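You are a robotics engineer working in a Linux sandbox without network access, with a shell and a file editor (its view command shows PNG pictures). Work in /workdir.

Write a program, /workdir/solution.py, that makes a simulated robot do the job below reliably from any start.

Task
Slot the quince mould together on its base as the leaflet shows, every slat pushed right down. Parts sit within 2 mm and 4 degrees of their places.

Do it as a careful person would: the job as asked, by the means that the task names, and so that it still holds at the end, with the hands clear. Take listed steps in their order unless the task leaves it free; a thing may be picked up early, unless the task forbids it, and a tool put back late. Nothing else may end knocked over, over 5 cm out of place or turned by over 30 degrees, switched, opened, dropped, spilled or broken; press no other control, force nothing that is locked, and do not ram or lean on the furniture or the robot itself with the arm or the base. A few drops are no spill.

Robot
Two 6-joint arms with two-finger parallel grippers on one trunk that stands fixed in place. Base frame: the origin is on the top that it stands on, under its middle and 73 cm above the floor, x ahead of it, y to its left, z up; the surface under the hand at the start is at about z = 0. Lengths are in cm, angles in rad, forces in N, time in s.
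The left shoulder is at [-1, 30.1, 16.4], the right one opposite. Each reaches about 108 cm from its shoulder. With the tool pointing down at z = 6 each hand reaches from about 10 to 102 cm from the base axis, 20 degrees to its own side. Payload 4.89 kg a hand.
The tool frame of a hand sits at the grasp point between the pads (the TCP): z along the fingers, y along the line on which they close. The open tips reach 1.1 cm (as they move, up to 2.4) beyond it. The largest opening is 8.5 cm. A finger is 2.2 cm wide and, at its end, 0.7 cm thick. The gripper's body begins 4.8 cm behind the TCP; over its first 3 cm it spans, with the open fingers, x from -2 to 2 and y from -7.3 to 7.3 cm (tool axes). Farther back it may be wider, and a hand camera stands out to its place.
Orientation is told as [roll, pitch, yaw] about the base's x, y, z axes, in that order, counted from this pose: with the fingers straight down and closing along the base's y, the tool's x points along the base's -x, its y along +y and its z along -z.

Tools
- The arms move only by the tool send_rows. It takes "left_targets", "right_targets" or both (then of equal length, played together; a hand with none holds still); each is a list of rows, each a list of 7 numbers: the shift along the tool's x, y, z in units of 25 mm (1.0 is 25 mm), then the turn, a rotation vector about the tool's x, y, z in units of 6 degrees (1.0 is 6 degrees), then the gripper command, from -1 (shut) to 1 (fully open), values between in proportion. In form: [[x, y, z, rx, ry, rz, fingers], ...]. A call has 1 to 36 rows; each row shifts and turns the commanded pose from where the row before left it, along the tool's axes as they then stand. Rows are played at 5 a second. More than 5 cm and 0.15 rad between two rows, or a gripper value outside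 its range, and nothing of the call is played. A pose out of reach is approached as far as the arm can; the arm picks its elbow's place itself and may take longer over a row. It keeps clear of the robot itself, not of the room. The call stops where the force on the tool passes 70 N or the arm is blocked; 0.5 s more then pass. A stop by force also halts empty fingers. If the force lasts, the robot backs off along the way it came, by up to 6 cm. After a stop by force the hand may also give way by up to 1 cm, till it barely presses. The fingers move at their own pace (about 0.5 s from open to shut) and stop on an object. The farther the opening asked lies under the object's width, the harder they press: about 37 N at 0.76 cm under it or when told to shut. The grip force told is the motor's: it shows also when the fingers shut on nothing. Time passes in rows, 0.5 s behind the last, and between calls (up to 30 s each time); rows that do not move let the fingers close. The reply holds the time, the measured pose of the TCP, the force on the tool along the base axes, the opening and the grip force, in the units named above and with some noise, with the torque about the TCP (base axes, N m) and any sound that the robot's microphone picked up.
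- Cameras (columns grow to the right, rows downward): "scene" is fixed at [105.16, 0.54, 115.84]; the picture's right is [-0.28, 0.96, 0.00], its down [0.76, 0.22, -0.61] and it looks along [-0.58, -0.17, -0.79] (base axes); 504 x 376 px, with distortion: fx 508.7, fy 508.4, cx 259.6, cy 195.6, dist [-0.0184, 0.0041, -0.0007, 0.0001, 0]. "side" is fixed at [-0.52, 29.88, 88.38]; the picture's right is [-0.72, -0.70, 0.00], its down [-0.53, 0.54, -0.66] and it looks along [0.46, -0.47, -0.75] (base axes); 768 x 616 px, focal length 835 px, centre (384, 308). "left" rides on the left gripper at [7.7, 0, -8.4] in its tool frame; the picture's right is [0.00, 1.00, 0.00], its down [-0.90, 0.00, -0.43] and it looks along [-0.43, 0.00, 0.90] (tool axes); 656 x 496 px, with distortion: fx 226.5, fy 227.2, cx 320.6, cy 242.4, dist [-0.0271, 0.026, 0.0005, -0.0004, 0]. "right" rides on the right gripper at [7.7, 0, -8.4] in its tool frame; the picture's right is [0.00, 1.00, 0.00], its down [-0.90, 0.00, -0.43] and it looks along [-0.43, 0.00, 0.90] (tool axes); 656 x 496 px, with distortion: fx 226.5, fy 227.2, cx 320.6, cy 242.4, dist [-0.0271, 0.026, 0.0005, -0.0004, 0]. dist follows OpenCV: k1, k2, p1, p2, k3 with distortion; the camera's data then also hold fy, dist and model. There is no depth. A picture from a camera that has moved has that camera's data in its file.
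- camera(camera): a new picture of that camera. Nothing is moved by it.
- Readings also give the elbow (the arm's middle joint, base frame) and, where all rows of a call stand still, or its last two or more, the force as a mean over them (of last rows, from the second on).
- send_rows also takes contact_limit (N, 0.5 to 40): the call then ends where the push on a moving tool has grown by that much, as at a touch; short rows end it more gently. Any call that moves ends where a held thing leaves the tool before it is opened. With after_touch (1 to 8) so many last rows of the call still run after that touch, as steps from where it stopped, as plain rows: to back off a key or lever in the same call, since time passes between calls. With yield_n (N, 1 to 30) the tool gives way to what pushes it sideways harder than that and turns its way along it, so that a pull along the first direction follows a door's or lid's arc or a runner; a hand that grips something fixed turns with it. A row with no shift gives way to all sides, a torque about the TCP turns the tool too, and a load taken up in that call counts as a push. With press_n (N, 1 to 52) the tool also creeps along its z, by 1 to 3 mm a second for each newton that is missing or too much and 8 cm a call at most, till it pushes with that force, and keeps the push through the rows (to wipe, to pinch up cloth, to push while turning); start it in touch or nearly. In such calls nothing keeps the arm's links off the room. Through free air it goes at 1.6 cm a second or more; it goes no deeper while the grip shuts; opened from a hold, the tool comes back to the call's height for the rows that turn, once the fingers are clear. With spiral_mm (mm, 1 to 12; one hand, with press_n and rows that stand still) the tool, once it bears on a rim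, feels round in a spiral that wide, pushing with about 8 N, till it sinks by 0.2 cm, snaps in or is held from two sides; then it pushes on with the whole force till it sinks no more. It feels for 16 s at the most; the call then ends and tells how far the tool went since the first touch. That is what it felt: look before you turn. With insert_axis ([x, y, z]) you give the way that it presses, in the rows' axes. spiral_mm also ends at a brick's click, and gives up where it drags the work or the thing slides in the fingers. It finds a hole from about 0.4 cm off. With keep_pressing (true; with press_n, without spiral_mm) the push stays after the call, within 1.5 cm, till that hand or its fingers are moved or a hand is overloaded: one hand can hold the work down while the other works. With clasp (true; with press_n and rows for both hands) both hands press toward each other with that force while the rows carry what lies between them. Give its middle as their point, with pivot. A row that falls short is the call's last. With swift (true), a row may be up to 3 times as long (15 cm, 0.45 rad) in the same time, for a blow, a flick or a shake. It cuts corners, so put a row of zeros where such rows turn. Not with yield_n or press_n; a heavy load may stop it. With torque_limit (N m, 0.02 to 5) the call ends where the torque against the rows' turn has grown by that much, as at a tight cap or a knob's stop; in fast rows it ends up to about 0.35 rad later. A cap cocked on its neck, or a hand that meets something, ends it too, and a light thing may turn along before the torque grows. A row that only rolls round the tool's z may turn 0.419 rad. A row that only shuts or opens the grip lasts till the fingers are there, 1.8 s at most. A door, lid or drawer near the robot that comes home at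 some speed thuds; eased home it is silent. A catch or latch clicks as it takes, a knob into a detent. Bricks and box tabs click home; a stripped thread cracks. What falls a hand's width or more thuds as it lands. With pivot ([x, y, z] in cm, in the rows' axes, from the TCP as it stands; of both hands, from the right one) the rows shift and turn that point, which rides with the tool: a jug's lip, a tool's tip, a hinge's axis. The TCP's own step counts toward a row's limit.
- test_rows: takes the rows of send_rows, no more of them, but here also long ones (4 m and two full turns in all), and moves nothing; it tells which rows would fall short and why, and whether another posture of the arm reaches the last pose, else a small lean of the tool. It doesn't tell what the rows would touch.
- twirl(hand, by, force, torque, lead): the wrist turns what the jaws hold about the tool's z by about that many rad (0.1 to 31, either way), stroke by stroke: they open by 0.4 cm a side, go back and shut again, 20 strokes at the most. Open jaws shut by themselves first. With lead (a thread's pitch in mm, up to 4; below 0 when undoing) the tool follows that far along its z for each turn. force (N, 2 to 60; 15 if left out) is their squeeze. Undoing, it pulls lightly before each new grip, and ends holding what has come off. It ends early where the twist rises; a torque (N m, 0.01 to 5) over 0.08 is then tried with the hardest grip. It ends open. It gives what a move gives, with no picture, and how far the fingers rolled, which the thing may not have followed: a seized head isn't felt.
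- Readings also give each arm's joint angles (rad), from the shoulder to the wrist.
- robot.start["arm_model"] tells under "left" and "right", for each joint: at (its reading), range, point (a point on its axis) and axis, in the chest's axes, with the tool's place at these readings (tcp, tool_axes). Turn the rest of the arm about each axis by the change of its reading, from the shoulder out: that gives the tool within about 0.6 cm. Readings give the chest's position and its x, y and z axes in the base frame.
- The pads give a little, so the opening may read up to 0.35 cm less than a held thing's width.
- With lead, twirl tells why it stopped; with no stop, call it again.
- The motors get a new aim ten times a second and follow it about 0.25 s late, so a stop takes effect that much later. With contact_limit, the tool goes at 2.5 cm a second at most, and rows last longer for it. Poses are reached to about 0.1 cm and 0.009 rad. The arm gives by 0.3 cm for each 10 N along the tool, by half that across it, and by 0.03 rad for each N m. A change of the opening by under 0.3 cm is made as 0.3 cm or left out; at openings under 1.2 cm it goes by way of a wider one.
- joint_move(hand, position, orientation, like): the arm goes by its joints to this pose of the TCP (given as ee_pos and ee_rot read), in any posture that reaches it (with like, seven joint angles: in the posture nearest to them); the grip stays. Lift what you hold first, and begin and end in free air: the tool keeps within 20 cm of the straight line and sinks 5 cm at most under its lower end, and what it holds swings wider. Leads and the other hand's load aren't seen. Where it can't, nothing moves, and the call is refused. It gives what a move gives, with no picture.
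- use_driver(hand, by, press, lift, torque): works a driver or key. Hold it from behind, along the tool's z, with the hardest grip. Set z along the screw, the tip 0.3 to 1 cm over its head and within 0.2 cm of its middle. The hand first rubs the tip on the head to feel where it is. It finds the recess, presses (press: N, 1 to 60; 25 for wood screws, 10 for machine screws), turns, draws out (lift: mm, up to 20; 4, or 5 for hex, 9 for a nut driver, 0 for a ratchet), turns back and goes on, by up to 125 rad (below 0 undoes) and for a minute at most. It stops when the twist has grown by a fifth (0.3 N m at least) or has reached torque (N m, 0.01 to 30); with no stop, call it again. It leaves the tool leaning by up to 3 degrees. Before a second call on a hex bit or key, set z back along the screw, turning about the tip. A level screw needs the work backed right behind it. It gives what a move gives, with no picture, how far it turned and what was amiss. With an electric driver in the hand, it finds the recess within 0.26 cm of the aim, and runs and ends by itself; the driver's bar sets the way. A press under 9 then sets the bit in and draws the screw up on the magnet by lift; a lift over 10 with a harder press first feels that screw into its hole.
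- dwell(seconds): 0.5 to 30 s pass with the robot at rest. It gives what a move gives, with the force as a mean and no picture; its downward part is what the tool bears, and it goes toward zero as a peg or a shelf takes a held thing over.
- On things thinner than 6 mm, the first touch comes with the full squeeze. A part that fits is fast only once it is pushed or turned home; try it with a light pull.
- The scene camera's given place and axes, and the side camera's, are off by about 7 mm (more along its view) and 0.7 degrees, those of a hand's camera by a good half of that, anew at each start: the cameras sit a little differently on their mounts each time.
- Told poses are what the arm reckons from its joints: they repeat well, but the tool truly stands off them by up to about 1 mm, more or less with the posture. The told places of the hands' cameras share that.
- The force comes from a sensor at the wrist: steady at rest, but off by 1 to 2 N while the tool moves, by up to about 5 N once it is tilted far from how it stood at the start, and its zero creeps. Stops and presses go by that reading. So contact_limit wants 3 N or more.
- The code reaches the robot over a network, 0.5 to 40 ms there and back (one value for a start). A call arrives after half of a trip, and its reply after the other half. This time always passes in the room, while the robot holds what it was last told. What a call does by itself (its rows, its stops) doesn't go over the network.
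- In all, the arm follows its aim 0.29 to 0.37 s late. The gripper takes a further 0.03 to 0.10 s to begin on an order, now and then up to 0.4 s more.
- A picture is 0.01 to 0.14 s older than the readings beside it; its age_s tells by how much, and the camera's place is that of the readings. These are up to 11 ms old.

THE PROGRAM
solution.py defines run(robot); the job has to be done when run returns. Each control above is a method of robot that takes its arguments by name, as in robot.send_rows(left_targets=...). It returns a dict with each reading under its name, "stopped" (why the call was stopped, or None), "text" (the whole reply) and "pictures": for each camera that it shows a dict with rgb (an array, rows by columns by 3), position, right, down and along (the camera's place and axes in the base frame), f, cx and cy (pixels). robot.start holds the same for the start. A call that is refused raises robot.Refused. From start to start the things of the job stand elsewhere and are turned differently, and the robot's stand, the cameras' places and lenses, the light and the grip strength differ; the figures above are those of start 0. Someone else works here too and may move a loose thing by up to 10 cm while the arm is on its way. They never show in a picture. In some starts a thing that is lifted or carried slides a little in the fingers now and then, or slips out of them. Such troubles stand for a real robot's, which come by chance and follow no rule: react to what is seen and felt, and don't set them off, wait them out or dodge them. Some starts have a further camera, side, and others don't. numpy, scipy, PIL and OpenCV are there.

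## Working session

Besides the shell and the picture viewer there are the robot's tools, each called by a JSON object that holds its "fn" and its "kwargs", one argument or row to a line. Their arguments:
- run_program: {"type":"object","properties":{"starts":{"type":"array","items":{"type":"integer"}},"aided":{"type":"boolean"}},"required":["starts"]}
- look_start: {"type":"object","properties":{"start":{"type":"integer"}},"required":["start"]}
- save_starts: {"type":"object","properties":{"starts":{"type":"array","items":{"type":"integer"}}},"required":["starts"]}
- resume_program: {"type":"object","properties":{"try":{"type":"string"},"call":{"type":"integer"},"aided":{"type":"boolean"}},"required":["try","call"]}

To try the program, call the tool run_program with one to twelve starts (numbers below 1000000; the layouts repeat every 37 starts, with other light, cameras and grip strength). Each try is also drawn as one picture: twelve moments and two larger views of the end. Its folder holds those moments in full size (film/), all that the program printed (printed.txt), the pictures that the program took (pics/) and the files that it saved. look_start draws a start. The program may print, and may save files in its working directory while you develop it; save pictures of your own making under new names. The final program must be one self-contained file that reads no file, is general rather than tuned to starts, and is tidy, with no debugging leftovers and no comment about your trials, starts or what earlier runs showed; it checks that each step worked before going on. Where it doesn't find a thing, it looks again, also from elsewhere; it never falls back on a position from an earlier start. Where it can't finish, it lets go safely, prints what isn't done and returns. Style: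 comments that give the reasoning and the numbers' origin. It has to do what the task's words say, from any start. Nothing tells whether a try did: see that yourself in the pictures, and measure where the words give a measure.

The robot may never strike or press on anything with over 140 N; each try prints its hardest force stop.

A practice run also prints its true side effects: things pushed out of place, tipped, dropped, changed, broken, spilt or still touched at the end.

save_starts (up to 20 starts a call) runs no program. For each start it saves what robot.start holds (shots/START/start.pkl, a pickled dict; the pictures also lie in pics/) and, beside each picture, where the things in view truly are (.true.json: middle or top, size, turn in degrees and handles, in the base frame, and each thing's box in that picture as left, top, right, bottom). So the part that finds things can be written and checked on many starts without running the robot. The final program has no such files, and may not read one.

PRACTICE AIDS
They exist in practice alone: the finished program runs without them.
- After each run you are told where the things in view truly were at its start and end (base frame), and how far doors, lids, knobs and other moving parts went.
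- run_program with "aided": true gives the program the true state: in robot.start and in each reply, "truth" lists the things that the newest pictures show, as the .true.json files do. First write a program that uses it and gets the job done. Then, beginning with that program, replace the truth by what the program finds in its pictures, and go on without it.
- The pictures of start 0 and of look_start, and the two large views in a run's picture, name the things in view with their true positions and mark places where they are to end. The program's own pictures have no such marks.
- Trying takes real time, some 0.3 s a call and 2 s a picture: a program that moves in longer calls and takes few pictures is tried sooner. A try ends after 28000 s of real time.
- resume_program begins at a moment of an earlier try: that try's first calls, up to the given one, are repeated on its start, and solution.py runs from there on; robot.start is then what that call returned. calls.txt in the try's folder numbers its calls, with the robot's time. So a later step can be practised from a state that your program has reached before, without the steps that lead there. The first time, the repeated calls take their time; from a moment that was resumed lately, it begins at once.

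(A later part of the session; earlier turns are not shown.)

```bash
cd /workdir && cat src/c_find.py src/z_debug.py
```

```text
# ------------------------------------------------------------------ finding a part that has fallen
class Search:
    """Finds a part in any pose, from several views.

    Straight edges that the known things don't explain are placed in space from pairs of views. The part
    is laid along each such line, rolled round it and slid along it, and the best poses are refined.
    """

    def __init__(self, scene, views, part):
        self.views, self.part, self.boards = views, part, scene.boards
        self.boxes = scene.boxes(without=part)
        self.edges, self.normals = part.outline()
        self.worth = [self.weigh(view, scene.edges(view, without=part)) for view in views]
        self.depth = [self.sight(view) for view in views]

    @staticmethod
    def weigh(view, known_edges):
        """What an edge of the part is worth at each pixel, for two blurs and 8 directions.

        That is 0.7 on a sharp edge, -0.3 on smooth wood, -1 away from wood and 0 on a known thing's edge.
        """
        k, pixel, _ = view.cells(known_edges[:, :3], known_edges[:, 3:6])
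        known = np.zeros((8, *view.rgb.shape[:2]), np.uint8)
        for dk in (-1, 0, 1):
            known[(k + dk) % 8, pixel[:, 1], pixel[:, 0]] = 1
        new = np.array([cv2.dilate(m, np.ones((3, 3))) == 0 for m in known])
        wood = cv2.dilate(view.redness(), np.ones((7, 7))) > WOOD
        return {blur: np.where(wood, new * (view.edge_maps(blur) - PLAIN), -1) for blur in (SHARP, WIDE)}

    def sight(self, view):
        """How far each pixel sees before it meets the hand or a known thing. Every second pixel will do."""
        v, u = np.indices(view.rgb.shape[:2])
        pixels = np.stack([u, v], -1)[::2, ::2]
        rays = view.rays(pixels.reshape(-1, 2) + 0.5)
        depth = np.minimum(free_path(view.eye, rays, self.boxes, 0), free_path(view.eye, rays, view.boxes, 0.3))
        return depth.reshape(pixels.shape[:2])[v // 2, u // 2] + 0.4

    def evidence(self, points, along, blur):
        """The worth of edges at these points in each view. One seen end on, or hidden, tells nothing."""
        found = []
        for view, worth, depth in zip(self.views, self.worth, self.depth):
            k, pixel, inside = view.cells(points, along)
            u, v = pixel[..., 0], pixel[..., 1]
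            distance = norm(points - view.eye, axis=-1)
            broadside = 1 - (np.sum((points - view.eye) * along, -1) / distance) ** 2
            found.append(worth[blur][k, v, u] * broadside * (inside & (distance < depth[v, u])))
        return np.array(found)

    @staticmethod
    def segments(view, worth):
        """The rays to both ends of each new straight edge of 2 cm (18 px) or more in a view."""
        grey = (70 * np.log1p(view.rgb[..., 1] / 8)).astype(np.uint8)  # so that edges in the shade count too
        ends = cv2.createLineSegmentDetector(cv2.LSD_REFINE_STD, 0.8, 0.6, 1.0).detect(grey)[0].reshape(-1, 2, 2)
        ends = np.clip(ends, 0, np.array(grey.shape[::-1]) - 1)
        d = ends[:, 1] - ends[:, 0]
        u, v = np.linspace(ends[:, 0], ends[:, 1], 12).round().astype(int).transpose(2, 0, 1)
        ends = ends[(norm(d, axis=1) > 18) & (worth[SHARP][direction(d), v, u].mean(0) > 0)]
        return view.rays(ends.reshape(-1, 2)).reshape(-1, 2, 3)

    def lines(self, count):
        """The end points of the likeliest new straight edges in space, from the table up to 13 cm above it."""
        rays = [self.segments(view, worth) for view, worth in zip(self.views, self.worth)]
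        lines = []
        for (a, own), (b, others) in permutations(zip(self.views, rays), 2):
            planes = np.cross(others[:, 0], others[:, 1])
            depth = (planes @ (b.eye - a.eye))[:, None, None] / (np.einsum("mk,nek->mne", planes, own) + 1e-9)
            ends = (a.eye + depth[..., None] * own).reshape(-1, 2, 3)
            length = norm(ends[:, 1] - ends[:, 0], axis=1)
            low = ((ends[..., 2] > -0.2) & (ends[..., 2] < 12.8)).all(1)
            lines.append(ends[low & (length > 2.5) & (length < self.part.length + 1)])
        lines = np.vstack(lines)
        span = lines[:, 1] - lines[:, 0]
        length = norm(span, axis=1)
        score = self.evidence(np.linspace(lines[:, 0], lines[:, 1], 12), span / length[:, None], SHARP).mean((0, 1))
        score *= np.sqrt(length)
        best = []
        while len(best) < count and score.max(initial=0) > 0:
            k = score.argmax()
            best.append(lines[k])
            same = norm(np.cross(lines - lines[k, 0], span[k] / length[k]), axis=2) < 0.25
            score[same.all(1)] = 0
        return best

    def scores(self, poses, blur, chosen=slice(None)):
        """The mean evidence for the part's edges. Those across it count double, since grain runs lengthwise."""
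        edges, normals = self.edges[chosen], self.normals[chosen]
        points = apply_all(poses, edges[:, :3])
        found = self.evidence(points, apply_all(poses, edges[:, 3:6], False), blur)
        for view, seen in zip(self.views, found):
            eyes = apply_all(inv(poses), view.eye[None])[:, 0]
            seen *= (np.einsum("nk,msk->nms", eyes, normals) > np.einsum("mk,msk->ms", edges[:, :3], normals)).any(2)
        weight = np.where(np.abs(edges[:, 3]) > 0.5, 1, 2)
        # No part lies below the table's or a board's top, but for an upright one in a slot that is 1.0 deep.
        over = [(np.abs(apply(inv(b.pose), points)[..., :2]) < np.subtract(b.half, 0.3)).all(2) for b in self.boards]
        ground = np.max([board.top * inside for board, inside in zip(self.boards, over)], 0)
        sunk = (ground - points[..., 2]).max(1) - np.where(np.abs(poses[:, 2, 2]) > 0.9, 1.2, 0.4)
        return found.mean(0) @ weight / weight.sum() - 0.1 * np.maximum(sunk, 0)

    def on_line(self, line):
        """Likely poses in which an outer edge of the part lies on the line. Steps are about 3 px."""
        part, length, x = self.part, norm(line[1] - line[0]), self.edges[:, 0]
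        frame = pose(line.mean(0), Rotation.align_vectors([line[1] - line[0]], [(1, 0, 0)])[0].as_rotvec())
        rolls = frame @ np.array([rolled(a) for a in np.arange(0, 2 * np.pi, 0.07)])
        faces = [at(y=s * part.thickness / 2) for s in (-1, 1)]

        def lay(corners, nearby, shifts, count):
            # The roll is judged by the edges near the line, the shifts by all.
            poses = np.vstack([rolls @ corner @ face for corner in corners for face in faces])
            rough = self.scores(poses, SHARP, np.flatnonzero(nearby)[::3 if length > 8 else 1])
            for _ in range(count):
                k = rough.argmax()
                rough[max(k - 1, 0):k + 2] = -np.inf
                shifted = poses[k] @ np.array(shifts)
                yield shifted[self.scores(shifted, WIDE, slice(0, None, 3)).argmax()]

        room = (part.length - length + 3) / 2
        yield from lay([at(), at(z=part.height)], (np.abs(self.edges[:, 3]) > 0.5) & (np.abs(x) < length / 2),
                       [at(s) for s in np.arange(-room, room, 0.3)], round(2 * length))
        if -1.5 < length - part.height < 0.5:  # It may be an end. So short a line can point 0.08 rad off.
            end = at(part.length / 2, 0, part.height / 2)
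            swings = product((-0.3, 0, 0.3), np.linspace(-0.08, 0.08, 7), np.linspace(-0.05, 0.05, 5))
            yield from lay([pitched(s * np.pi / 2) @ end for s in (-1, 1)], x < 4 - part.length / 2,
                           [inv(end) @ pose((0, 0, z), (0, a, b)) @ end for z, a, b in swings], 3)

    def model(self, view, T):
        eye = apply(inv(T), view.eye)
        edges = self.edges[(np.einsum("mk,msk->ms", eye - self.edges[:, :3], self.normals) > 0).any(1)]
        return edges[view.sees(apply(T, edges[:, :3]), self.boxes, margin=0)]

    def best(self, guesses):
        """The part's likeliest pose and its score. The guesses and the 20 best unlike poses are refined."""
        poses = np.array([*guesses, *(T for line in self.lines(100) for T in self.on_line(line))])
        rough = self.scores(poses, WIDE)
        marks = apply_all(poses, np.array([(0, 0, 0), (0, 0, -self.part.height)]))
        starts = list(guesses)
        for _ in range(20):
            k = rough.argmax()
            starts.append(poses[k])
            rough[(norm(marks - marks[k], axis=2) < 0.3).all(1)] = -np.inf
        spread = [0.5, 0.5, 0.5, 0.2, 0.1, 0.1]
        poses = np.array([fit(self.views, self.model, T, spread, (4, 2.5, 1.5)).pose for T in starts])
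        scores = self.scores(poses, SHARP)
        self.all = poses, scores  # DBG
        T, corners = poses[scores.argmax()], self.part.corners
        # A part that lies flat may seem up to 4 mm off its ground, as its edges blur into those of its shadow.
        for flat in [self.part.flat(T, ground) for ground in (0, HOLDER_TOP, BASE_TOP)]:
            if np.abs(apply(flat, corners) - apply(T, corners)).max() < 0.45:
                return flat, scores.max()
        return T, scores.max()


# ------------------------------------------------------------------ ways to take up a loose part
# A grasp is the part's pose in the hand's frame. Roll counts quarter turns round the part, from its top edge.
# Ready means that the part can be set in from that grasp.
Hold = namedtuple("Hold", "grasp width roll ready cost")


def holds(part):
    """All grasps to choose from: by the faces from either long edge, and by the long edges from either face.

    The pads sit between the notches. The cost grows for a shallow or slanting grip, and by about
    1 for each time that the part must change hands before it can be set in.
    """
    usual = -part.hold[0, 3]
    places = (0, -6.2, 6.2, -7.3, 7.3) if part.is_rail else (usual, -usual, 3.6, -3.6)
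    found = []
    for x, roll, pitch in product(places, (0, 1, -1, 2), (0, 0.3, -0.3, 0.7, -0.7)):
        if roll % 2:  # The tips' lowest corners go past the part, or stop just short of what it lies on.
            width, across = part.height, part.thickness
            depths = across + np.array([1.3, 0.6, 0.1, -0.05, -0.2]) - FINGER * abs(np.sin(pitch))
        else:
            width, across = part.thickness, part.height
            depths = part.hold[2, 3] + TIP - np.array([0, 0.7, 1.4])
        ready = roll == 0 and abs(x) == usual and abs(pitch) < 0.5
        if x * pitch < 0 and abs(pitch) > 0.5:
            continue  # Leaning that far over the part, it would leave no room for the other hand.
        if ready:
            cost = 0.4 * (x != usual)
        else:
            cost = 1 if roll % 2 and x != 0 else 2.5
            cost += 0.4 * (not part.is_rail and x > 0) + 0.03 * abs(x) + (x * pitch < 0) * 3 / max(abs(x), 1)
        for depth in depths:
            hand = at(x, 0, -part.height / 2) @ rolled(roll * np.pi / 2) @ at(z=across / 2 - depth)
            hand = hand @ pitched(pitch) @ at(z=tip_reach(width))
            found.append(Hold(inv(hand), width, roll, ready, cost + 1.5 * abs(pitch) + 0.4 * (depths[0] - depth)))
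    return found


def free_holds(part, T, obstacles):
    """The grasps of the part at T that come from within 50 degrees of above and touch nothing else.

    Each comes with the part's pose as it counts it (its two ends are alike) and the opening to come in with:
    0.9 to spare on each side if there is room for that, else 0.35, which is still more than the aim's error.
    """
    found = []
    for Q, roll in product((T, T @ at(yaw=np.pi)), (0, 1, -1, 2)):
        options = [hold for hold in holds(part) if hold.roll == roll and (Q @ inv(hold.grasp))[2, 2] > 0.64]
        if not options:
            continue
        hands, width = np.array([Q @ inv(hold.grasp) for hold in options]), options[0].width
        free = clearance(hands, whole_hand(width), obstacles) > 0
        for margin in (0.9, 0.35):
            opening = width + 2 * margin
            gaps = [clearance(hands @ at(z=back), whole_hand(opening), obstacles + [part.box(T)]) for back in (0, 4)]
            fits = free & (np.min(gaps, 0) > 0)
            found += [(hold._replace(cost=hold.cost + 3 * (1 - hand[2, 2]) + cramped(hand) - margin), Q, opening)
                      for hold, hand, ok in zip(options, hands, fits) if ok]
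            free &= ~fits
    return found


# The shut fingertips slide a part from behind it or, where there is no room for that, by pressing on it.
Slide = namedtuple("Slide", "cost hand on_top shift")


def slide_starts(body, heading, obstacles):
    """Where the shut hand may begin to slide the box body along heading.

    Behind it, the tips begin 0.7 away and 0.2 over the table or a board, which leaves 0.4 of the thinnest part
    to bear on. They push best in the middle. On top of it they hold with only half their push. That does for
    a part on the cloth, but one on a board is likely to take the board along.
    """
    middle, half = body
    up = np.argmax(np.abs(middle[2, :3]))
    top = middle[:3, 3] + middle[:3, up] * half[up] * np.sign(middle[2, up])
    on_board = middle[2, 3] - np.abs(middle[2, :3]) @ half > 1
    backs = at(*middle[:2, 3], 0.2, heading) @ np.array([at(x) for x in np.arange(-16, 0, 0.1)])
    found = []
    for yaw in wrap(heading + np.array([0, np.pi / 2]), np.pi):
        found.append(Slide(2.5 + 6 * on_board + 0.2 * abs(yaw), at(*top, yaw) @ at(z=0.3 + TIP), True, None))
        for ground, side, lean in product((0, HOLDER_TOP, BASE_TOP), (0, 0.8, -0.8, 1.6, -1.6), (0, 0.3)):
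            tips = backs @ at(0, side, ground + FINGER * np.sin(lean), -heading)
            hands = tips @ pitched(lean) @ at(0, 0, TIP, yaw)
            meets = clearance(at(z=0.2) @ hands, gripper(0)[:4], [body]) < 0
            hand = hands[meets.argmax() - 7]
            if meets.any() and clearance(hand[None], whole_hand(0), obstacles + [body])[0] > 0.1:
                cost = 0.1 * ground + 0.4 * abs(side) + 0.2 * abs(yaw) + 2 * lean + cramped(hand)
                found.append(Slide(cost, hand, False, None))
    return found


def slides(part, T, obstacles):
    """All ways to slide the part at T into the open, lengthwise or sideways."""
    body, flat = part.box(T), part.flat(T)
    found = []
    for heading in yaw_of(T) + np.arange(4) * np.pi / 2:
        ahead, starts = at(yaw=heading)[:3, 0], slide_starts(body, heading, obstacles)
        for distance in (3, 5.5, 8, 11, 14):
            way = np.array([pose(s * ahead) for s in np.linspace(0, distance + 0.7, 12)])
            starts = [start for start in starts if clearance(way @ start.hand, whole_hand(0), obstacles).min() > 0]
            # The part touches things already, so what counts is that it goes no deeper into any of them.
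            gaps = [np.minimum(clearance(way, [body], [thing]), 0) for thing in obstacles]
            if not starts or any(gap.min() < gap[0] - 0.5 for gap in gaps):
                if distance == 3:  # As a last resort, a nudge may unhook a notch that has caught on a corner.
                    found += [start._replace(cost=start.cost + 11, shift=distance * ahead) for start in starts]
                break
            # A part that leans on something lies flat once it is past that.
            shift = pose(distance * ahead)
            past = clearance(shift[None], [part.box(flat)], obstacles)[0] > -0.05
            after = free_holds(part, shift @ (flat if past else T), obstacles)
            cost = min(hold.cost for hold, _, _ in after) + 0.15 * distance if after else 8 - 0.1 * distance
            cost += 0.3 * cramped(shift @ levelled(T, 0))
            found += [start._replace(cost=start.cost + cost, shift=way[-1, :3, 3]) for start in starts]
    return found


def meetings(part, giver_sign):
    """Ways to pass the held part on: cost, its pose, and the taker's hold with the part's pose as that counts it.

    The hands meet in a V, each leaning to its own arm's side, one on the part's faces and one on its edges.
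    """
    found = []
    for hold, ends, swing in product(holds(part), (np.eye(4), at(yaw=np.pi)), (0, 0.3, -0.3)):
        giver, taker = inv(part.grasp), ends @ inv(hold.grasp)
        if hold.width == part.width or abs(taker[0, 2]) > 0.5:
            continue
        up, left = giver[:3, 2] + taker[:3, 2], giver_sign * (giver[:3, 2] - taker[:3, 2])
        T = np.eye(4)
        T[:3, :3] = [axis / norm(axis) for axis in (np.cross(left, up), left, up)]
        T = at(*MEETING, swing) @ T @ at(z=part.height / 2)
        turned = sum(abs(yaw_of(T @ hand)) for hand in (giver, taker))
        found.append((hold.cost + 0.2 * turned, T, hold, T @ ends))
    # The taker comes in opened by 3 and the giver leaves opened by 2.
    hand = carried(inv(part.grasp), whole_hand(part.width + 2))
    takers = np.array([inv(T) @ Q @ inv(hold.grasp) for _, T, hold, Q in found])
    free = clearance(takers, whole_hand(found[0][2].width + 3), hand) > 0.5
    return [way for way, ok in zip(found, free) if ok]

import pickle, random
np.set_printoptions(precision=3, suppress=True, linewidth=200)
SHOTS = []
LOG = []
STATES = []
def log(*a): LOG.append(" ".join(str(x) for x in a))
def fmt(T):
    return "(%.2f %.2f %.2f | %.1f %.1f %.1f)" % (*T[:3, 3], *np.degrees(Rotation.from_matrix(T[:3, :3]).as_euler("xyz")))
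def shot(arm, picture):
    p = {k: v for k, v in picture.items() if k != "rgb"}
    p["png"] = cv2.imencode(".png", picture["rgb"])[1]
    SHOTS.append((arm.side, p, arm.eye_error, float(arm.read("grip_width")), arm.reply["clock"]))
    return len(SHOTS) - 1
def state(job, part, views):
    sc = job.scene
    STATES.append(dict(boards=[b.pose for b in sc.boards], where=[p.where for p in sc.parts], seen=[p.seen for p in sc.parts], lean=[p.lean for p in sc.parts], shot=views[0].no, n=len(views), part=sc.parts.index(part)))
def dump():
    pickle.dump(SHOTS, open("shots.pkl", "wb")); pickle.dump(STATES, open("states.pkl", "wb")); open("log.txt", "w").write("\n".join(LOG) + "\n")
def note(arm):
    for k, v in arm.reply.items():
        if k not in ("truth", "pictures", "text", "stopped", "clock") and not k.startswith(("left_", "right_", "chest", "stopped", "head")) and "joints allow" not in k:
            log("NOTE", arm.reply["clock"], k[:60], str(v)[:110])
    if arm.reply["stopped"] and "as was asked" not in arm.reply["stopped"]: log("STOP", arm.reply["clock"], arm.reply["stopped"][:110])
def truth(arm, reply):
    if "truth" in reply:
        t = reply["truth"]; t = t["things"] if isinstance(t, dict) else t
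        log("T", len(SHOTS), arm.reply["clock"], "hand", fmt(arm.measured()), [(q["name"], q["centre"], q.get("yaw"), q.get("tilt")) for q in t if "spinner" not in q["name"]])

# practice only: MOVES(rng) gives the numbers of the steps before which a board seems to have moved (my belief is shifted)
MOVES = None
_step = Job.step
def step(self):
    if MOVES is not None:
        if not hasattr(self, "n"):
            self.n = 0; self.rng = random.Random(str(self.left.robot.start["left_ee_pos"]) + SEED); self.plan = MOVES(self.rng)
        if self.n in self.plan and self.left.eye_error is not None:
            todo = [p for p in self.scene.parts if p.where != "base"]
            board = self.base if not todo or todo[0].where == "hand" else todo[0].holder
            a, d = self.rng.uniform(0, 7), self.rng.uniform(1, 10)
            board.pose = at(d * np.cos(a), d * np.sin(a)) @ board.pose @ at(yaw=self.rng.uniform(-0.3, 0.3))
            log("DELIBERATE MOVE", board.name, round(d, 1), round(a, 1))
        self.n += 1
    return _step(self)
Job.step = step

# deliberate drops, for practice only: DROPS(rng) gives the numbers of the carries on which the fingers open
DROPS = None
ROWS = (4, 11)
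_run = run
def run(robot):
    if DROPS is None: return _run(robot)
    rng = random.Random(str(robot.start["left_ee_pos"]) + str(robot.start["right_ee_pos"]) + SEED)
    plan = DROPS(rng); count = [0]; armed = [False]
    real = robot.send_rows
    class R:
        def __getattr__(self, k): return getattr(robot, k)
        def send_rows(self, **kw):
            key = [k for k in kw if k.endswith("_targets")][0]; rows = kw[key]
            if not armed[0]: return real(**kw)
            armed[0] = False
            n = min(rng.randint(*ROWS), len(rows) + 1)
            log("DELIBERATE DROP at row", n, "of", len(rows))
            if n > len(rows): rows = rows + [[0] * 6 + [-1]] * 3; n += 2
            real(**{key: rows[:n - 1] + [r[:6] + [-0.55] for r in (rows + [[0] * 7] * 3)[n - 1:n + 2]]})
            r = dict(real(**{key: [[0] * 6 + [-1]] * 2})); r["stopped"] = "deliberate"
            return r
    travel = Arm.travel
    def hooked(self, goal, z=CARRY_Z, **how):
        import sys
        if self.held is not None and sys._getframe(1).f_code.co_name == "approach" and self.held not in carried:
            carried.append(self.held)
            armed[0] = len(carried) - 1 in plan
        return travel(self, goal, z, **how)
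    carried = []
    Arm.travel = hooked
    _run(R())
```

```bash
cd /workdir && sed -n 1,330p src/e_task.py
```

```text
# ------------------------------------------------------------------ the job
class Job:
    """The steps of the job. Only one arm is over the boards at a time, but for when a part changes hands."""

    def __init__(self, robot):
        self.left, self.right = self.arms = Arm(robot, "left"), Arm(robot, "right")
        self.scene = Scene()
        self.base = self.scene.base
        # Between the arms' feet stands a mast, with a plate that juts out to x = 8.
        self.stands = [self.left.foot, self.right.foot, box((-13, 8), (-6, 6), (0, 90))]
        self.inspected = True  # nothing has happened to the mould since it was last looked over
        self.setbacks = 0
        self.chance = np.random.default_rng(0)

    def other(self, arm):
        return self.right if arm is self.left else self.left

    def free_arms(self, y):
        """The arms that hold nothing, the one on this side first."""
        return [arm for arm in self.arms[::1 if y > TABLE_MIDDLE else -1] if arm.held is None]

    def obstacles(self, without=None):
        table = box((-50, 150), (-100, 100), (-10, 0))
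        return self.scene.boxes(without) + self.stands + [table]

    def look(self, arm):
        """A picture, with a check on the held part. Light changes its score by up to 30 %; a slide halves it."""
        view = arm.look()
        part = arm.held
        if part is not None:
            score, part.grasp = InHand(view, part).near(view.hand @ part.grasp)
            part.sure &= score > 0.7 * part.score
            log(" grasp", view.no, fmt(part.grasp), round(score, 2), "w", arm.read("grip_width"))  # DBG
            view.boxes.append(part.box(view.hand @ part.grasp))
        return view

    # -------------------------------------------------------------- finding the boards
    def survey(self, arm, board):
        """Look for the board from high up, from several places.

        The search begins where the board was last seen, or else before the robot for the base and on the
        arm's own side for a holder. The hand stays between the arms' feet and the leaflet.
        """
        x, y = (30, 0) if board is self.base else (30, 22 * arm.sign)
        if board.pose is not None:
            x, y = board.pose[:2, 3]
        for dx, dy, yaw in ((0, 0, 0), (-5, 10, 0.5), (-5, -10, -0.5), (4, 20, 0), (4, -20, 0), (-9, 0, 0)):
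            goal = at(np.clip(x, 28, 34) + dx, y + dy * arm.sign, SURVEY_Z, yaw * arm.sign)
            if arm.reaches(arm.route(goal, SURVEY_Z)):
                arm.travel(goal, SURVEY_Z)
                if self.scene.spot([self.look(arm)], board, search=np.inf) is not None:
                    return
        raise Setback(f"the {board.name} was not found")

    def calibrate(self, arm):
        """Find how the hand's camera truly sits, from four views of the base that have to agree.

        The camera's error turns with the hand and the base does not, so the views are turned widely.
        """
        self.other(arm).park()
        self.survey(arm, self.base)
        seen = []
        for yaw, dy in ((-1.3, 0), (0, 5), (0, -5), (1.3, 0)):
            arm.travel(at(*self.base.pose[:2, 3], CARRY_Z, yaw) @ at(3, dy))
            view = arm.look()
            T = self.scene.spot([view], self.base, search=np.inf)
            if T is None:
                raise Setback("the base was lost from sight")
            T = fit([view], self.scene.board_model(self.base), T, [1, 1, 1, 0.1, 0.1, 0.1], (1.5, 1.5)).pose
            seen.append((view, inv(view.camera) @ T))

        def miss(x):
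            # x is the camera's error (six numbers), then the base's shift and turn. Each term is taken over what
            # it may be off: 0.2 mm and 1.5 mrad for a view, 4 mm and 10 mrad for the mount, 0.2 mm for the height.
            to_base, error = inv(self.base.pose @ at(*x[6:])), pose(x[:3], x[3:6])
            each = [twist(to_base @ view.told @ error @ T) / np.repeat([0.02, 0.0015], 3) for view, T in seen]
            return np.r_[np.concatenate(each), x[:3] / 0.4, x[3:6] / 0.01, x[8] / 0.02]

        found = least_squares(miss, np.zeros(10), x_scale="jac")
        log("calib", arm.side, found.x, np.abs(found.fun).max())  # DBG
        if np.abs(found.fun).max() > 5:
            raise Setback("the views of the base disagree")
        arm.eye_error = pose(found.x[:3], found.x[3:6])
        self.base.pose = levelled(self.base.pose @ at(*found.x[6:]), BASE_TOP)
        self.scene.spot_leaflet([view for view, _ in seen])

    # -------------------------------------------------------------- taking a part from its holder
    def choose_hold(self, part):
        """An arm and a grasp that reach the part. Close to an arm's foot, the hand has to lean outward."""
        T = facing(part.holder.pose @ part.slot)
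        for arm in self.free_arms(part.holder.pose[1, 3]):
            self.other(arm).park()
            for lean in (0, 0.15, 0.3):
                grasp = pitched(-lean) @ part.hold
                if arm.reaches(arm.route(T @ inv(grasp), CARRY_Z)):
                    return arm, grasp
        raise Setback(f"no arm reaches the {part.name}")

    def take(self, part):
        """Take a part from its slot, with a look just before going down and another before closing."""
        holder = part.holder
        arm, grasp = self.choose_hold(part)

        def slot():
            return facing(holder.pose @ part.slot)

        # From 5 up the tips are clear of all parts. Opened by 2, the fingers go between the neighbours.
        above = at(z=5) @ slot() @ inv(grasp)
        arm.travel(above, opening=part.thickness + 2)
        if self.scene.spot([arm.look()], holder) is None:
            self.survey(arm, holder)
            raise Setback(f"the {holder.name} has moved")
        goal = slot() @ inv(grasp)
        if norm(goal[:2, 3] - above[:2, 3]) > 1:
            raise Setback(f"the {holder.name} has moved")
        arm.go(at(z=3.5) @ goal)
        arm.go(goal, step=0.25, contact_limit=6)

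        view = arm.look()
        self.scene.spot([view], holder)
        found = self.scene.stands_at([view], part, slot())
        log(" part", view.no, fmt(inv(slot()) @ found.pose), round(found.share, 2), found.count)  # DBG
        if found.share < 0.3:
            part.lose(slot())
            raise Setback(f"the {part.name} is not in its slot")
        # Closing stands the part upright in the middle of the fingers.
        grasp = inv(view.hand) @ slot()
        grasp[1, 3] = 0
        self.close_on(arm, part, Hold(grasp, part.thickness, 0, True, 0))
        view = arm.look(free=False)
        part.score, part.grasp = InHand(view, part).near(view.hand @ grasp)
        log(" grasp", view.no, fmt(part.grasp), round(part.score, 2), "w", arm.read("grip_width"))  # DBG
        part.sure = True
        arm.go(at(z=1.6) @ arm.aim, step=0.4)  # slowly out of the slot, which is 1.0 deep

    def close_on(self, arm, part, hold):
        """The pads give a little, so the opening may read up to 0.35 less than the width between them."""
        before = arm.opening
        if not -0.35 < arm.set_fingers(0) - hold.width < 0.25:
            log("  missed", arm.read("grip_width"), hold.width)  # DBG
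            arm.set_fingers(before)
            if part.where != "hand":
                part.lose(arm.aim)
            raise Setback(f"the fingers missed the {part.name}")
        arm.held, part.where = part, "hand"
        part.grasp, part.width, part.ready = hold.grasp, hold.width, hold.ready
        part.sure, part.misses = False, 0

    # -------------------------------------------------------------- setting a part in
    def feel_grasp(self, arm, part, seat):
        """Find out how a part that may have slid sits in the fingers.

        The hand's camera sees it edge on, and tells its depth and slope badly. So it is pressed on something
        flat, where 2 N turn it level: a rail on the base between its groove and the flowers, a slat aslant
        across the rails, where it meets no notch. The picture then has to tell only its place along its length.
        """
        if part.is_rail:
            flat = seat @ at(0, 1.3, GROOVE_DEPTH)
        else:
            flat = aslant(at(*self.base.pose[:2, 3], seat[2, 3] + part.height, yaw_of(seat)), 0.5)
        goal = flat @ inv(part.grasp)
        arm.travel(at(z=4) @ goal)
        if arm.move(at(z=-1.5) @ goal, step=0.3, contact_limit=9):
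            raise Setback(f"the {part.name} met nothing below it")
        view = arm.look(free=False)
        hand = InHand(view, part)  # DBG
        level = levelled(view.hand @ part.grasp, flat[2, 3])
        log("FEEL", part.name, view.no, "was", fmt(part.grasp), "level", fmt(inv(view.hand) @ level), arm.read("wrist_force"))  # DBG
        part.score, part.grasp = InHand(view, part).along(level)
        hand.along(level); log("  felt", fmt(part.grasp), round(part.score, 2), [(float(round(G[0, 3], 2)), float(round(s, 2))) for s, G in hand.all])  # DBG
        part.sure = True

    @staticmethod
    def missed(part, how):
        """The setback of a part that did not go in. Its grasp is felt anew before the next try."""
        part.sure, part.misses = False, part.misses + 1
        return Setback(f"the {part.name} {how}")

    def line_up(self, arm, part, offset, point, tolerance):
        """Bring the held part to offset from its seat, and this point of it to within tolerance.

        Each picture shows both the part and the base, so the camera's own error drops out. The arm
        lands at random within 0.5 mm of its aim, so it backs off and lands anew till it is close enough.
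        """
        for yaw in (0, np.pi):
            first = facing(self.base.pose @ part.place, yaw)
            if arm.reaches(arm.route(first @ inv(part.grasp), CARRY_Z)):
                break
        else:
            raise Setback(f"the {arm.side} arm does not reach the place of the {part.name}")

        def seat():
            return facing(self.base.pose @ part.place, yaw_of(first))

        def approach(goal):
            arm.travel(at(z=max(3, CARRY_Z - goal[2, 3])) @ goal)

        approach(seat() @ offset @ inv(part.grasp))
        for _ in range(14):
            view = self.look(arm)
            seen = self.scene.spot([view], self.base)
            if seen is None:
                self.survey(arm, self.base)
                raise Setback("the base has moved")
            if not part.sure:
                self.feel_grasp(arm, part, seat())
                approach(seat() @ offset @ inv(part.grasp))
                continue
            # The base's height is taken as seen, since the arm's own may be off by 1 mm.
            target = at(z=np.clip(seen[2, 3] - BASE_TOP, -0.1, 0.1)) @ seat() @ offset
            goal = target @ inv(part.grasp)
            error = apply(inv(target) @ view.hand @ part.grasp, point) - point
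            turn = twist(inv(goal) @ view.hand)[3:]
            log(" err", error, turn)  # DBG
            if np.abs(turn).max() < 0.007:  # The wrist does no better, so it is left as it is.
                if (np.abs(error) < tolerance).all():
                    return
                goal[:3, :3] = arm.aim[:3, :3]
                goal[:3, 3] = view.hand[:3, 3] - target[:3, :3] @ error
            if norm(error[:2]) > 1.5:
                approach(goal)
            else:
                arm.go(at(0.4, 0.4, 0.8) @ goal, goal, rest=1)
        raise Setback(f"the {part.name} could not be lined up")

    @staticmethod
    def height_over_seat(arm, part):
        return (arm.measured() @ part.grasp)[2, 3] - BASE_TOP - MOULD_HEIGHT

    def set_rail(self, arm, part):
        """Put a rail into its groove, which has 1.2 mm of play and no lead-in.

        So the rail's near corner goes in first and slides to the groove's end. The rest follows like a blade
        of scissors, guided by the groove's sides. The slope holds the far end 1.0 higher than that corner.
        """
        slope, inset = 0.045, 0.3
        aside = 0.8 * PLAY * DITHER[part.misses]
        corner = pose((-part.length / 2, 0, -part.height))
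        hover = corner @ pose((inset, aside, GROOVE_DEPTH + 0.4), (0, -slope, 0)) @ inv(corner)
        self.line_up(arm, part, hover, corner[:3, 3], (0.1, 0.025, 0.1))
        free = arm.force()
        along = (arm.aim @ part.grasp)[:3, 0] * (1, 1, 0)

        def load():
            found = arm.force() - free
            log("  load", found, round(found @ along, 1))  # DBG
            return found

        # The corner goes 0.4 deep. A rail's end gives 1 mm for each 1.4 N, so one that lies on the rim shows well.
        arm.go(at(z=-0.8) @ arm.aim, step=0.2)
        if load()[2] > 1.8:
            raise self.missed(part, "met the groove's rim")
        for shift in (inset + 2 * PLAY, 0.15, 0.15, 0.15):
            arm.go(pose(-shift * along) @ arm.aim, step=0.2)
            if load() @ along > 1.2:
                break
        pivot = part.grasp @ corner
        arm.go(at(z=-0.05) @ arm.aim @ pivot @ pitched(slope) @ inv(pivot), step=0.12)
        if load()[2] > 2.5:
            raise self.missed(part, "met the groove's rim with its far end")
        arm.move(pose(PLAY * along - (0, 0, GROOVE_DEPTH)) @ arm.aim, step=0.15, contact_limit=7)
        log("  down", round(self.height_over_seat(arm, part), 2))  # DBG
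        if self.height_over_seat(arm, part) > GROOVE_DEPTH / 2:
            raise self.missed(part, "did not go down")
        # Easing off by PLAY only takes the push out of the arm, so the rail stays at the groove's near end.
        self.scene.shift_rail(part, -PLAY * np.sign(along @ self.base.pose[:3, 0]))

    def set_slat(self, arm, part):
        """Lower a slat from 0.9 over the rails. The notches' bevels take up 2 mm.

        Once past the bevels it may bind, as it is held off its middle. It is pushed home after it is let go.
        """
        hover = at(BEVEL * DITHER[part.misses], 0, part.height + 0.9)
        self.line_up(arm, part, hover, np.array([0, 0, -part.height]), (0.08, 0.06, 0.2))
        arm.move(at(z=-part.height - 1.3) @ arm.aim, step=0.3, contact_limit=9)
        log("  down", round(self.height_over_seat(arm, part), 2))  # DBG
        if self.height_over_seat(arm, part) > MOULD_HEIGHT - NOTCH_DEPTH - BEVEL / 2:
            self.inspected = False
            raise self.missed(part, "did not enter the notches")

    @staticmethod
    def let_go(arm, part):
        """Leave a part in the mould. The fingers open no more than its cells allow."""
        arm.held, part.where, part.lean = None, "base", np.eye(4)
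        arm.set_fingers(part.thickness + 1.2)
        arm.go(at(z=BASE_TOP + MOULD_HEIGHT + TIP + 2.5 - arm.aim[2, 3]) @ arm.aim, step=1.5, rest=1)

    def push_home(self, arm, part):
        """Press a part's middle with the shut fingertips, harder if need be. True if it is then flush.

        The tips are set aslant, so that both bear on the part and the seam between them does not lie along it.
        """
        top = aslant(facing(self.base.pose @ part.place, yaw_of(arm.aim)), np.pi / 4) @ at(z=TIP)
        arm.travel(at(z=2.5) @ top, 0, opening=0)
        for force in (12, 30):
            # The arm gives 1 cm for 33 N. When stopped it eases off, so a flush part reads about 0.1 proud.
            arm.move(at(z=-0.2 - force / 33) @ top, step=0.1, contact_limit=force)
            proud = arm.measured()[2, 3] - top[2, 3]
            log("  pushed", force, round(proud, 2), arm.read("wrist_force"))  # DBG
            if proud < 0.2:
                break
        arm.go(at(z=2.5) @ top, step=1.5, rest=1)
        return -0.15 < proud < 0.25

    def seated(self, views, part, tolerance=SEATED):
        """Whether the pictures show the part upright in its place, both ends down."""
        seat = self.base.pose @ part.place
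        found = self.scene.stands_at(views, part, seat)
        log("SEATED?", part.name, [v.no for v in views], np.abs(apply(inv(seat) @ found.pose, [0, 0, 0])), round(found.share, 2), found.count)  # DBG
        return found.share > 0.4 and part.within(found.pose, seat, tolerance)

    def set_in(self, arm, part):
        """Put the held part in its place, and check it there: a rail by sight, a slat by touch."""
        self.other(arm).park()
        (self.set_rail if part.is_rail else self.set_slat)(arm, part)
        self.let_go(arm, part)
        view = arm.look()
        self.scene.spot([view], self.base)
        if not (self.seated([view], part) if part.is_rail else self.push_home(arm, part)):
            part.lose(self.base.pose @ part.place)
            raise Setback(f"the {part.name} is not in its place")

    # -------------------------------------------------------------- after a fall
    def views_round(self, centre):
        """A free arm, and its pictures of a spot from six sides, with the fingers opened out of the way."""
        for arm in self.free_arms(centre[1]):
            self.other(arm).park()
            views = []
```

```bash
cd /workdir && sed -n 330,640p src/e_task.py
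```

```text
            views = []
            for dx, dy, yaw in ((-7, -10, 0), (6, -5, 1.4), (-3, -3, 0.7), (-3, 3, -0.7), (6, 5, -1.4), (-7, 10, 0)):
                for back in (0, 5, -5):
                    goal = at(centre[0] + dx - back, centre[1] + dy, SEARCH_Z, yaw) @ at(-MOUNT[0, 3])
                    free = clearance(goal[None], whole_hand(MAX_OPENING), self.obstacles())[0] > 1
                    if free and arm.reaches(arm.route(goal, SEARCH_Z)):
                        arm.travel(goal, SEARCH_Z, opening=MAX_OPENING)
                        views.append(arm.look())
                        break
            if len(views) >= 4:
                return arm, views
        return None, []

    def find(self, part):
        """Look for a loose part where it was lost, then round the boards and farther out.

        A part in plain sight scores about 0.1, and stray edges score up to 0.04. A dark part that is half
        hidden scores no better than these, so such a pose is taken only if no place has a better one.
        """
        scene = self.scene
        centres = [part.near] + [b.pose[:2, 3] + (dx, 0) for dx in (0, -12) for b in (part.holder, self.base)]
        centres += [scene.rail_holder.pose[:2, 3] + (0, 16), scene.slat_holder.pose[:2, 3] - (0, 16)]
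        best, best_score, part.seen = None, 0.02, None
        for _ in range(len(centres) + 2):
            if not centres:
                break
            centre = centres.pop(0)
            _, views = self.views_round(centre)
            if not views:
                continue
            state(self, part, views)  # DBG
            scene.review(views)
            homes = self.base.pose @ part.place, part.holder.pose @ part.slot
            T, score = Search(scene, views, part).best([home @ at(z=z) for home in homes for z in (0, 0.5)])
            log("FOUND", part.name, [v.no for v in views], fmt(T @ at(z=-part.height / 2)), round(score, 3))  # DBG
            if score > best_score:
                best, best_score = T, score
                if norm(T[:2, 3] - centre) > 11:  # Outside the ring of views it is seen too roughly to grasp.
                    centres.insert(0, T[:2, 3])
                    continue
            if best_score > 0.045:
                break
        if best is None:
            raise Trouble(f"the {part.name} was not found")
        part.seen, part.near = best, best[:2, 3]
        return best

    def by_cost(self, options, cost):
        """The cheapest first. A little chance in the order keeps a failed way from being tried for ever."""
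        return sorted(options, key=lambda option: cost(option) + self.chance.uniform(0, 0.1 * self.setbacks))

    def pick_up(self, part, T):
        """Take the part as it lies at T, but not in a way that has failed. False if there is no such way."""
        def cost(option):
            # A hand on the part's edges reaches the meeting unturned if the top edge points to the other arm.
            arm, hold, Q, _ = option
            hand = Q @ inv(hold.grasp)
            return hold.cost + 0.7 * (hold.roll == arm.sign) + 0.15 * abs(yaw_of(hand)) - 0.005 * arm.sign * hand[1, 3]

        arms = self.free_arms(0)
        options = [(arm, hold, Q, opening) for hold, Q, opening in free_holds(part, T, self.obstacles(without=part))
                   for arm in arms if (hold.ready or len(arms) == 2)
                   and not any(np.allclose(Q @ inv(hold.grasp), hand, atol=0.12) for hand in part.in_vain)]
        for arm, hold, Q, opening in self.by_cost(options, cost)[:40]:
            self.other(arm).park()
            goal = Q @ inv(hold.grasp)
            if arm.reaches(arm.route(goal @ at(z=4), SEARCH_Z) + [goal]):
                log("PICK", arm.side, "roll", hold.roll, fmt(inv(hold.grasp)), "at", fmt(goal), opening, round(cost((arm, hold, Q, 0)), 2))  # DBG
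                arm.travel(goal @ at(z=4), SEARCH_Z, opening=opening)
                arm.look()
                part.in_vain.append(goal)
                arm.go(goal @ at(z=3), goal, step=0.2, contact_limit=6)
                self.close_on(arm, part, hold)
                part.in_vain.clear()
                arm.go(goal @ at(z=3), step=0.4)
                return True
        return False

    def make_room(self, part, T):
        """Slide the part clear of its neighbours, but not in a way that has failed to move it from here."""
        def cost(way):
            return way.cost + 4 * sum(norm(place - T[:3, 3]) < 1.5 and on_top == way.on_top and ahead @ way.shift > 2
                                      for place, on_top, ahead in part.slid)

        for way in self.by_cost(slides(part, T, self.obstacles(without=part)), cost)[:60]:
            end = pose(way.shift) @ way.hand
            for arm in self.free_arms(end[1, 3]):
                self.other(arm).park()
                if arm.reaches(arm.route(way.hand, SEARCH_Z) + [end, at(z=SEARCH_Z - end[2, 3]) @ end]):
                    log("SLIDE", arm.side, way.on_top, fmt(way.hand), way.shift, round(cost(way), 1))  # DBG
                    part.slid.append((T[:3, 3], way.on_top, way.shift / norm(way.shift)))
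                    part.lose(pose(self.slide(arm, way)) @ T)
                    return
        raise Trouble(f"the {part.name} lies where no hand can get at it")

    @staticmethod
    def slide(arm, way):
        """Slide a part in steps of 1.5, and tell how far the hand went.

        A part slides at under 1 N, and 4 N on top of it add 2. With 1 N more it has jammed, and a
        board would soon be pushed along.
        """
        steps, ahead = int(norm(way.shift) / 1.5) + 1, way.shift / norm(way.shift)
        arm.travel(at(z=3) @ way.hand, SEARCH_Z, opening=0)
        arm.look()
        free = arm.force()
        if arm.move(at(z=-1.0 * way.on_top) @ way.hand, step=0.2, contact_limit=4) == way.on_top:
            raise Setback("a loose part does not lie as it seemed to")
        how, most = ({"press_n": 4}, 4) if way.on_top else ({"contact_limit": 6}, 2)
        for _ in range(steps):
            done = arm.move(pose(way.shift / steps) @ arm.aim, step=0.3, rest=3, **how)
            log("  sliding", done, arm.read("wrist_force") - free)  # DBG
            if not done or (free - arm.read("wrist_force")) @ ahead > most:
                break
        arm.aim = arm.measured()
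        gone = (arm.aim - way.hand)[:3, 3]
        arm.go(pose((0, 0, 0.5) - 0.5 * ahead) @ arm.aim, pose((0, 0, 5) - 0.5 * ahead) @ arm.aim, step=1)
        return gone

    def retrieve(self, part):
        """Find a loose part, and leave it, push it home, pick it up or make room for that, as it lies."""
        T, seat = self.find(part), self.base.pose @ part.place
        if part.within(T, seat, SEATED):
            part.where = "base"
            return
        if part is not self.scene.todo()[0] and part.within(T, part.holder.pose @ part.slot, LEANING):
            part.where = "holder"
            return
        self.inspected = False
        locked = part.is_rail and self.scene.rails_locked()
        if locked or (not part.is_rail and part.within(T, seat, PROUD)):
            arm = self.free_arms(T[1, 3])[0]
            self.other(arm).park()
            if self.push_home(arm, part):
                part.where = "base"
                return
        if locked:
            raise Trouble(f"the {part.name} does not go down")
        if self.pick_up(part, T):
            return
        busy = [arm for arm in self.arms if arm.held is not None]
        if busy:  # It takes both hands to turn a part upright.
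            self.put_down(busy[0])
            self.pick_up(part, T)
        else:
            self.make_room(part, T)

    def hand_over(self, giver, part):
        """Pass the part to the other hand, which takes it a quarter turn nearer to upright."""
        taker = self.other(giver)
        taker.park()
        part.misses += 1  # till the taker has it
        for _, T, hold, Q in self.by_cost(meetings(part, giver.sign), lambda way: way[0])[:20]:
            # The part is turned only once it is high above the base, clear of the leaflet.
            offer, goal = T @ inv(part.grasp), Q @ inv(hold.grasp)
            above = pose(offer[:3, 3] - giver.aim[:3, 3]) @ giver.aim
            way = giver.route(above, SEARCH_Z) + [offer]
            if not giver.reaches(way):
                continue
            giver.go(*way, rest=1)
            if not taker.reaches(taker.route(goal @ at(z=9), 0) + [goal]):
                continue
            log("MEET", giver.side, fmt(offer), "taker roll", hold.roll, fmt(inv(hold.grasp)), fmt(goal))  # DBG
            taker.travel(goal @ at(z=9), 0, opening=hold.width + 3)
            giver.look()
            giver.go(offer)
            taker.look()
            taker.go(goal, step=0.3, contact_limit=6)
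            self.close_on(taker, part, hold)
            giver.held = None
            giver.set_fingers(giver.read("grip_width") + 2)
            giver.go(giver.aim @ at(z=9), step=1.5)
            giver.park()
            return
        raise Setback(f"the {part.name} could not be passed to the other hand")

    def straighten(self, arm, rail):
        """Stand a rail that leans in its groove upright, by closing the fingers on it. True if it then is."""
        goal = facing(self.base.pose @ rail.place) @ inv(rail.hold)
        arm.travel(at(z=5) @ goal, opening=rail.thickness + 3)
        arm.look()
        arm.go(at(z=3.5) @ goal)
        arm.go(goal, step=0.25, contact_limit=6)
        arm.set_fingers(0)
        log("STRAIGHTEN", rail.name, arm.read("grip_width"), arm.read("wrist_force"))  # DBG
        self.let_go(arm, rail)
        return self.seated([arm.look()], rail)

    def inspect(self):
        """Look the mould over: at the end, and after anything that may have knocked a rail aslant."""
        placed = [part for part, _ in self.scene.standing_on(self.base)]
        if placed:
            arm, views = self.views_round(self.base.pose[:2, 3])
            if not views or self.scene.spot(views, self.base, search=np.inf) is None:
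                raise Setback("the base was lost from sight")
            for part in [part for part in placed if not self.seated(views, part)]:
                leans = part.is_rail and not self.scene.rails_locked() and self.seated(views, part, LEANING)
                if not (leans and self.straighten(arm, part)):
                    part.lose(self.base.pose @ part.place)
        self.inspected = True

    def resting_place(self, arm, part):
        """Where the hand may lay its part down: in its slot if it is held upright, else where the table is clear.

        The table is at least as wide as the arms' feet stand apart. More room than 5 is of no use, so
        of such places the nearest to the base is taken.
        """
        hands = np.array([at(x, y, 1) for x in range(16, 38, 2) for y in range(-42, 43, 2)])
        body = part.box(part.flat(part.grasp))
        room = clearance(hands, [body] + whole_hand(MAX_OPENING), self.scene.boxes() + self.stands)
        cost = [0.02 * norm((self.base.pose - T)[:2, 3]) + cramped(T) for T in hands] - np.minimum(room, 5)
        slot = [facing(part.holder.pose @ part.slot) @ inv(part.grasp)] if part.ready else []
        for goal in [*slot, *hands[np.argsort(cost)[:30]]]:
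            if arm.reaches(arm.route(goal, SEARCH_Z)):
                return goal
        raise Trouble(f"there is no room to lay the {part.name} down")

    def put_down(self, arm):
        """Lower a held part till it touches, let go of it and draw back."""
        part = arm.held
        self.other(arm).park()
        if part is not None:
            goal = self.resting_place(arm, part)
            arm.travel(at(z=SEARCH_Z - goal[2, 3]) @ goal, SEARCH_Z)
            arm.look()
            arm.move(at(z=-0.2) @ goal, step=0.3, contact_limit=5)
            arm.held = None
            part.lose(arm.aim)
            part.seen = arm.aim @ part.grasp
            arm.set_fingers(part.width + 1.5)
            arm.move(arm.aim @ at(z=6), step=1)
        arm.park()

    # -------------------------------------------------------------- the whole job
    def step(self):
        """Do the next thing that is due. False once all is done."""
        for arm, holder in ((self.right, self.scene.slat_holder), (self.left, self.scene.rail_holder)):
            if arm.eye_error is None:
                self.calibrate(arm)
            if holder.pose is None:
                self.survey(arm, holder)
        todo = self.scene.todo()
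        loose = [part for part in todo if part.where == "loose"]
        holding = {arm.held: arm for arm in self.arms if arm.held is not None}
        # The leaflet leaves the order of the rails free; a slat waits till all before it are in.
        due = [part for part in todo if part in holding and (part is todo[0] or part.is_rail)]
        if any(not part.ready for part in holding):
            part, arm = holding.popitem()
            if part.misses < 2:
                self.hand_over(arm, part)
            else:  # It may have turned in the fingers.
                self.put_down(arm)
        elif loose and len(holding) < 2:
            self.retrieve(loose[-1])  # The last to have been handled lies on top.
        elif not self.inspected and len(holding) < 2:
            self.inspect()
        elif not todo:
            for arm in self.arms:
                arm.park()
            return False
        elif due and due[0].misses < len(DITHER):
            self.set_in(holding[due[0]], due[0])
            self.inspected &= len(todo) > 1
        elif due or len(holding) == 2:  # to take it anew, or to free a hand
            self.put_down(holding[(due or list(holding))[0]])
        else:
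            self.take(todo[0])
        return True

    def back_out(self):
        """Draw the hands back along their fingers, an empty one first in case it is round a held part.

        Far over on the other side, the other arm may be in the way of that. Then the hand moves toward its own.
        """
        for arm in sorted(self.arms, key=lambda arm: arm.held is not None):
            if not arm.parked:
                with suppress(Setback):
                    if not arm.move(arm.aim @ at(z=6), step=1):
                        arm.move(at(y=5 * arm.sign) @ arm.aim, step=0.4, contact_limit=4)

    def run(self):
        """The job takes 16 steps if all goes well, and a fall adds about five."""
        for arm in self.arms:
            with suppress(Setback):  # A hand may start over the leaflet, so it leaves well above that.
                arm.travel(arm.rest, SURVEY_Z + 8, opening=0)
        for _ in range(80):
            try:
                if not self.step():
                    return
            except Setback:
                log("SETBACK", repr(__import__("sys").exc_info()[1]))  # DBG
                self.setbacks += 1
                self.back_out()
                if self.setbacks > 20:
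                    raise
        raise Trouble("too many tries")


def run(robot):
    job = Job(robot)
    try:
        job.run()
    except (Trouble, Setback, robot.Refused) as trouble:
        for arm in job.arms:
            with suppress(Trouble, Setback, robot.Refused):
                job.put_down(arm)
        missing = ", ".join(part.name for part in job.scene.todo())
        print(f"Not done: {trouble}.", f"Not in place: {missing}." if missing else "The mould is unchecked.")
    finally:  # DBG
        dump()  # DBG
```

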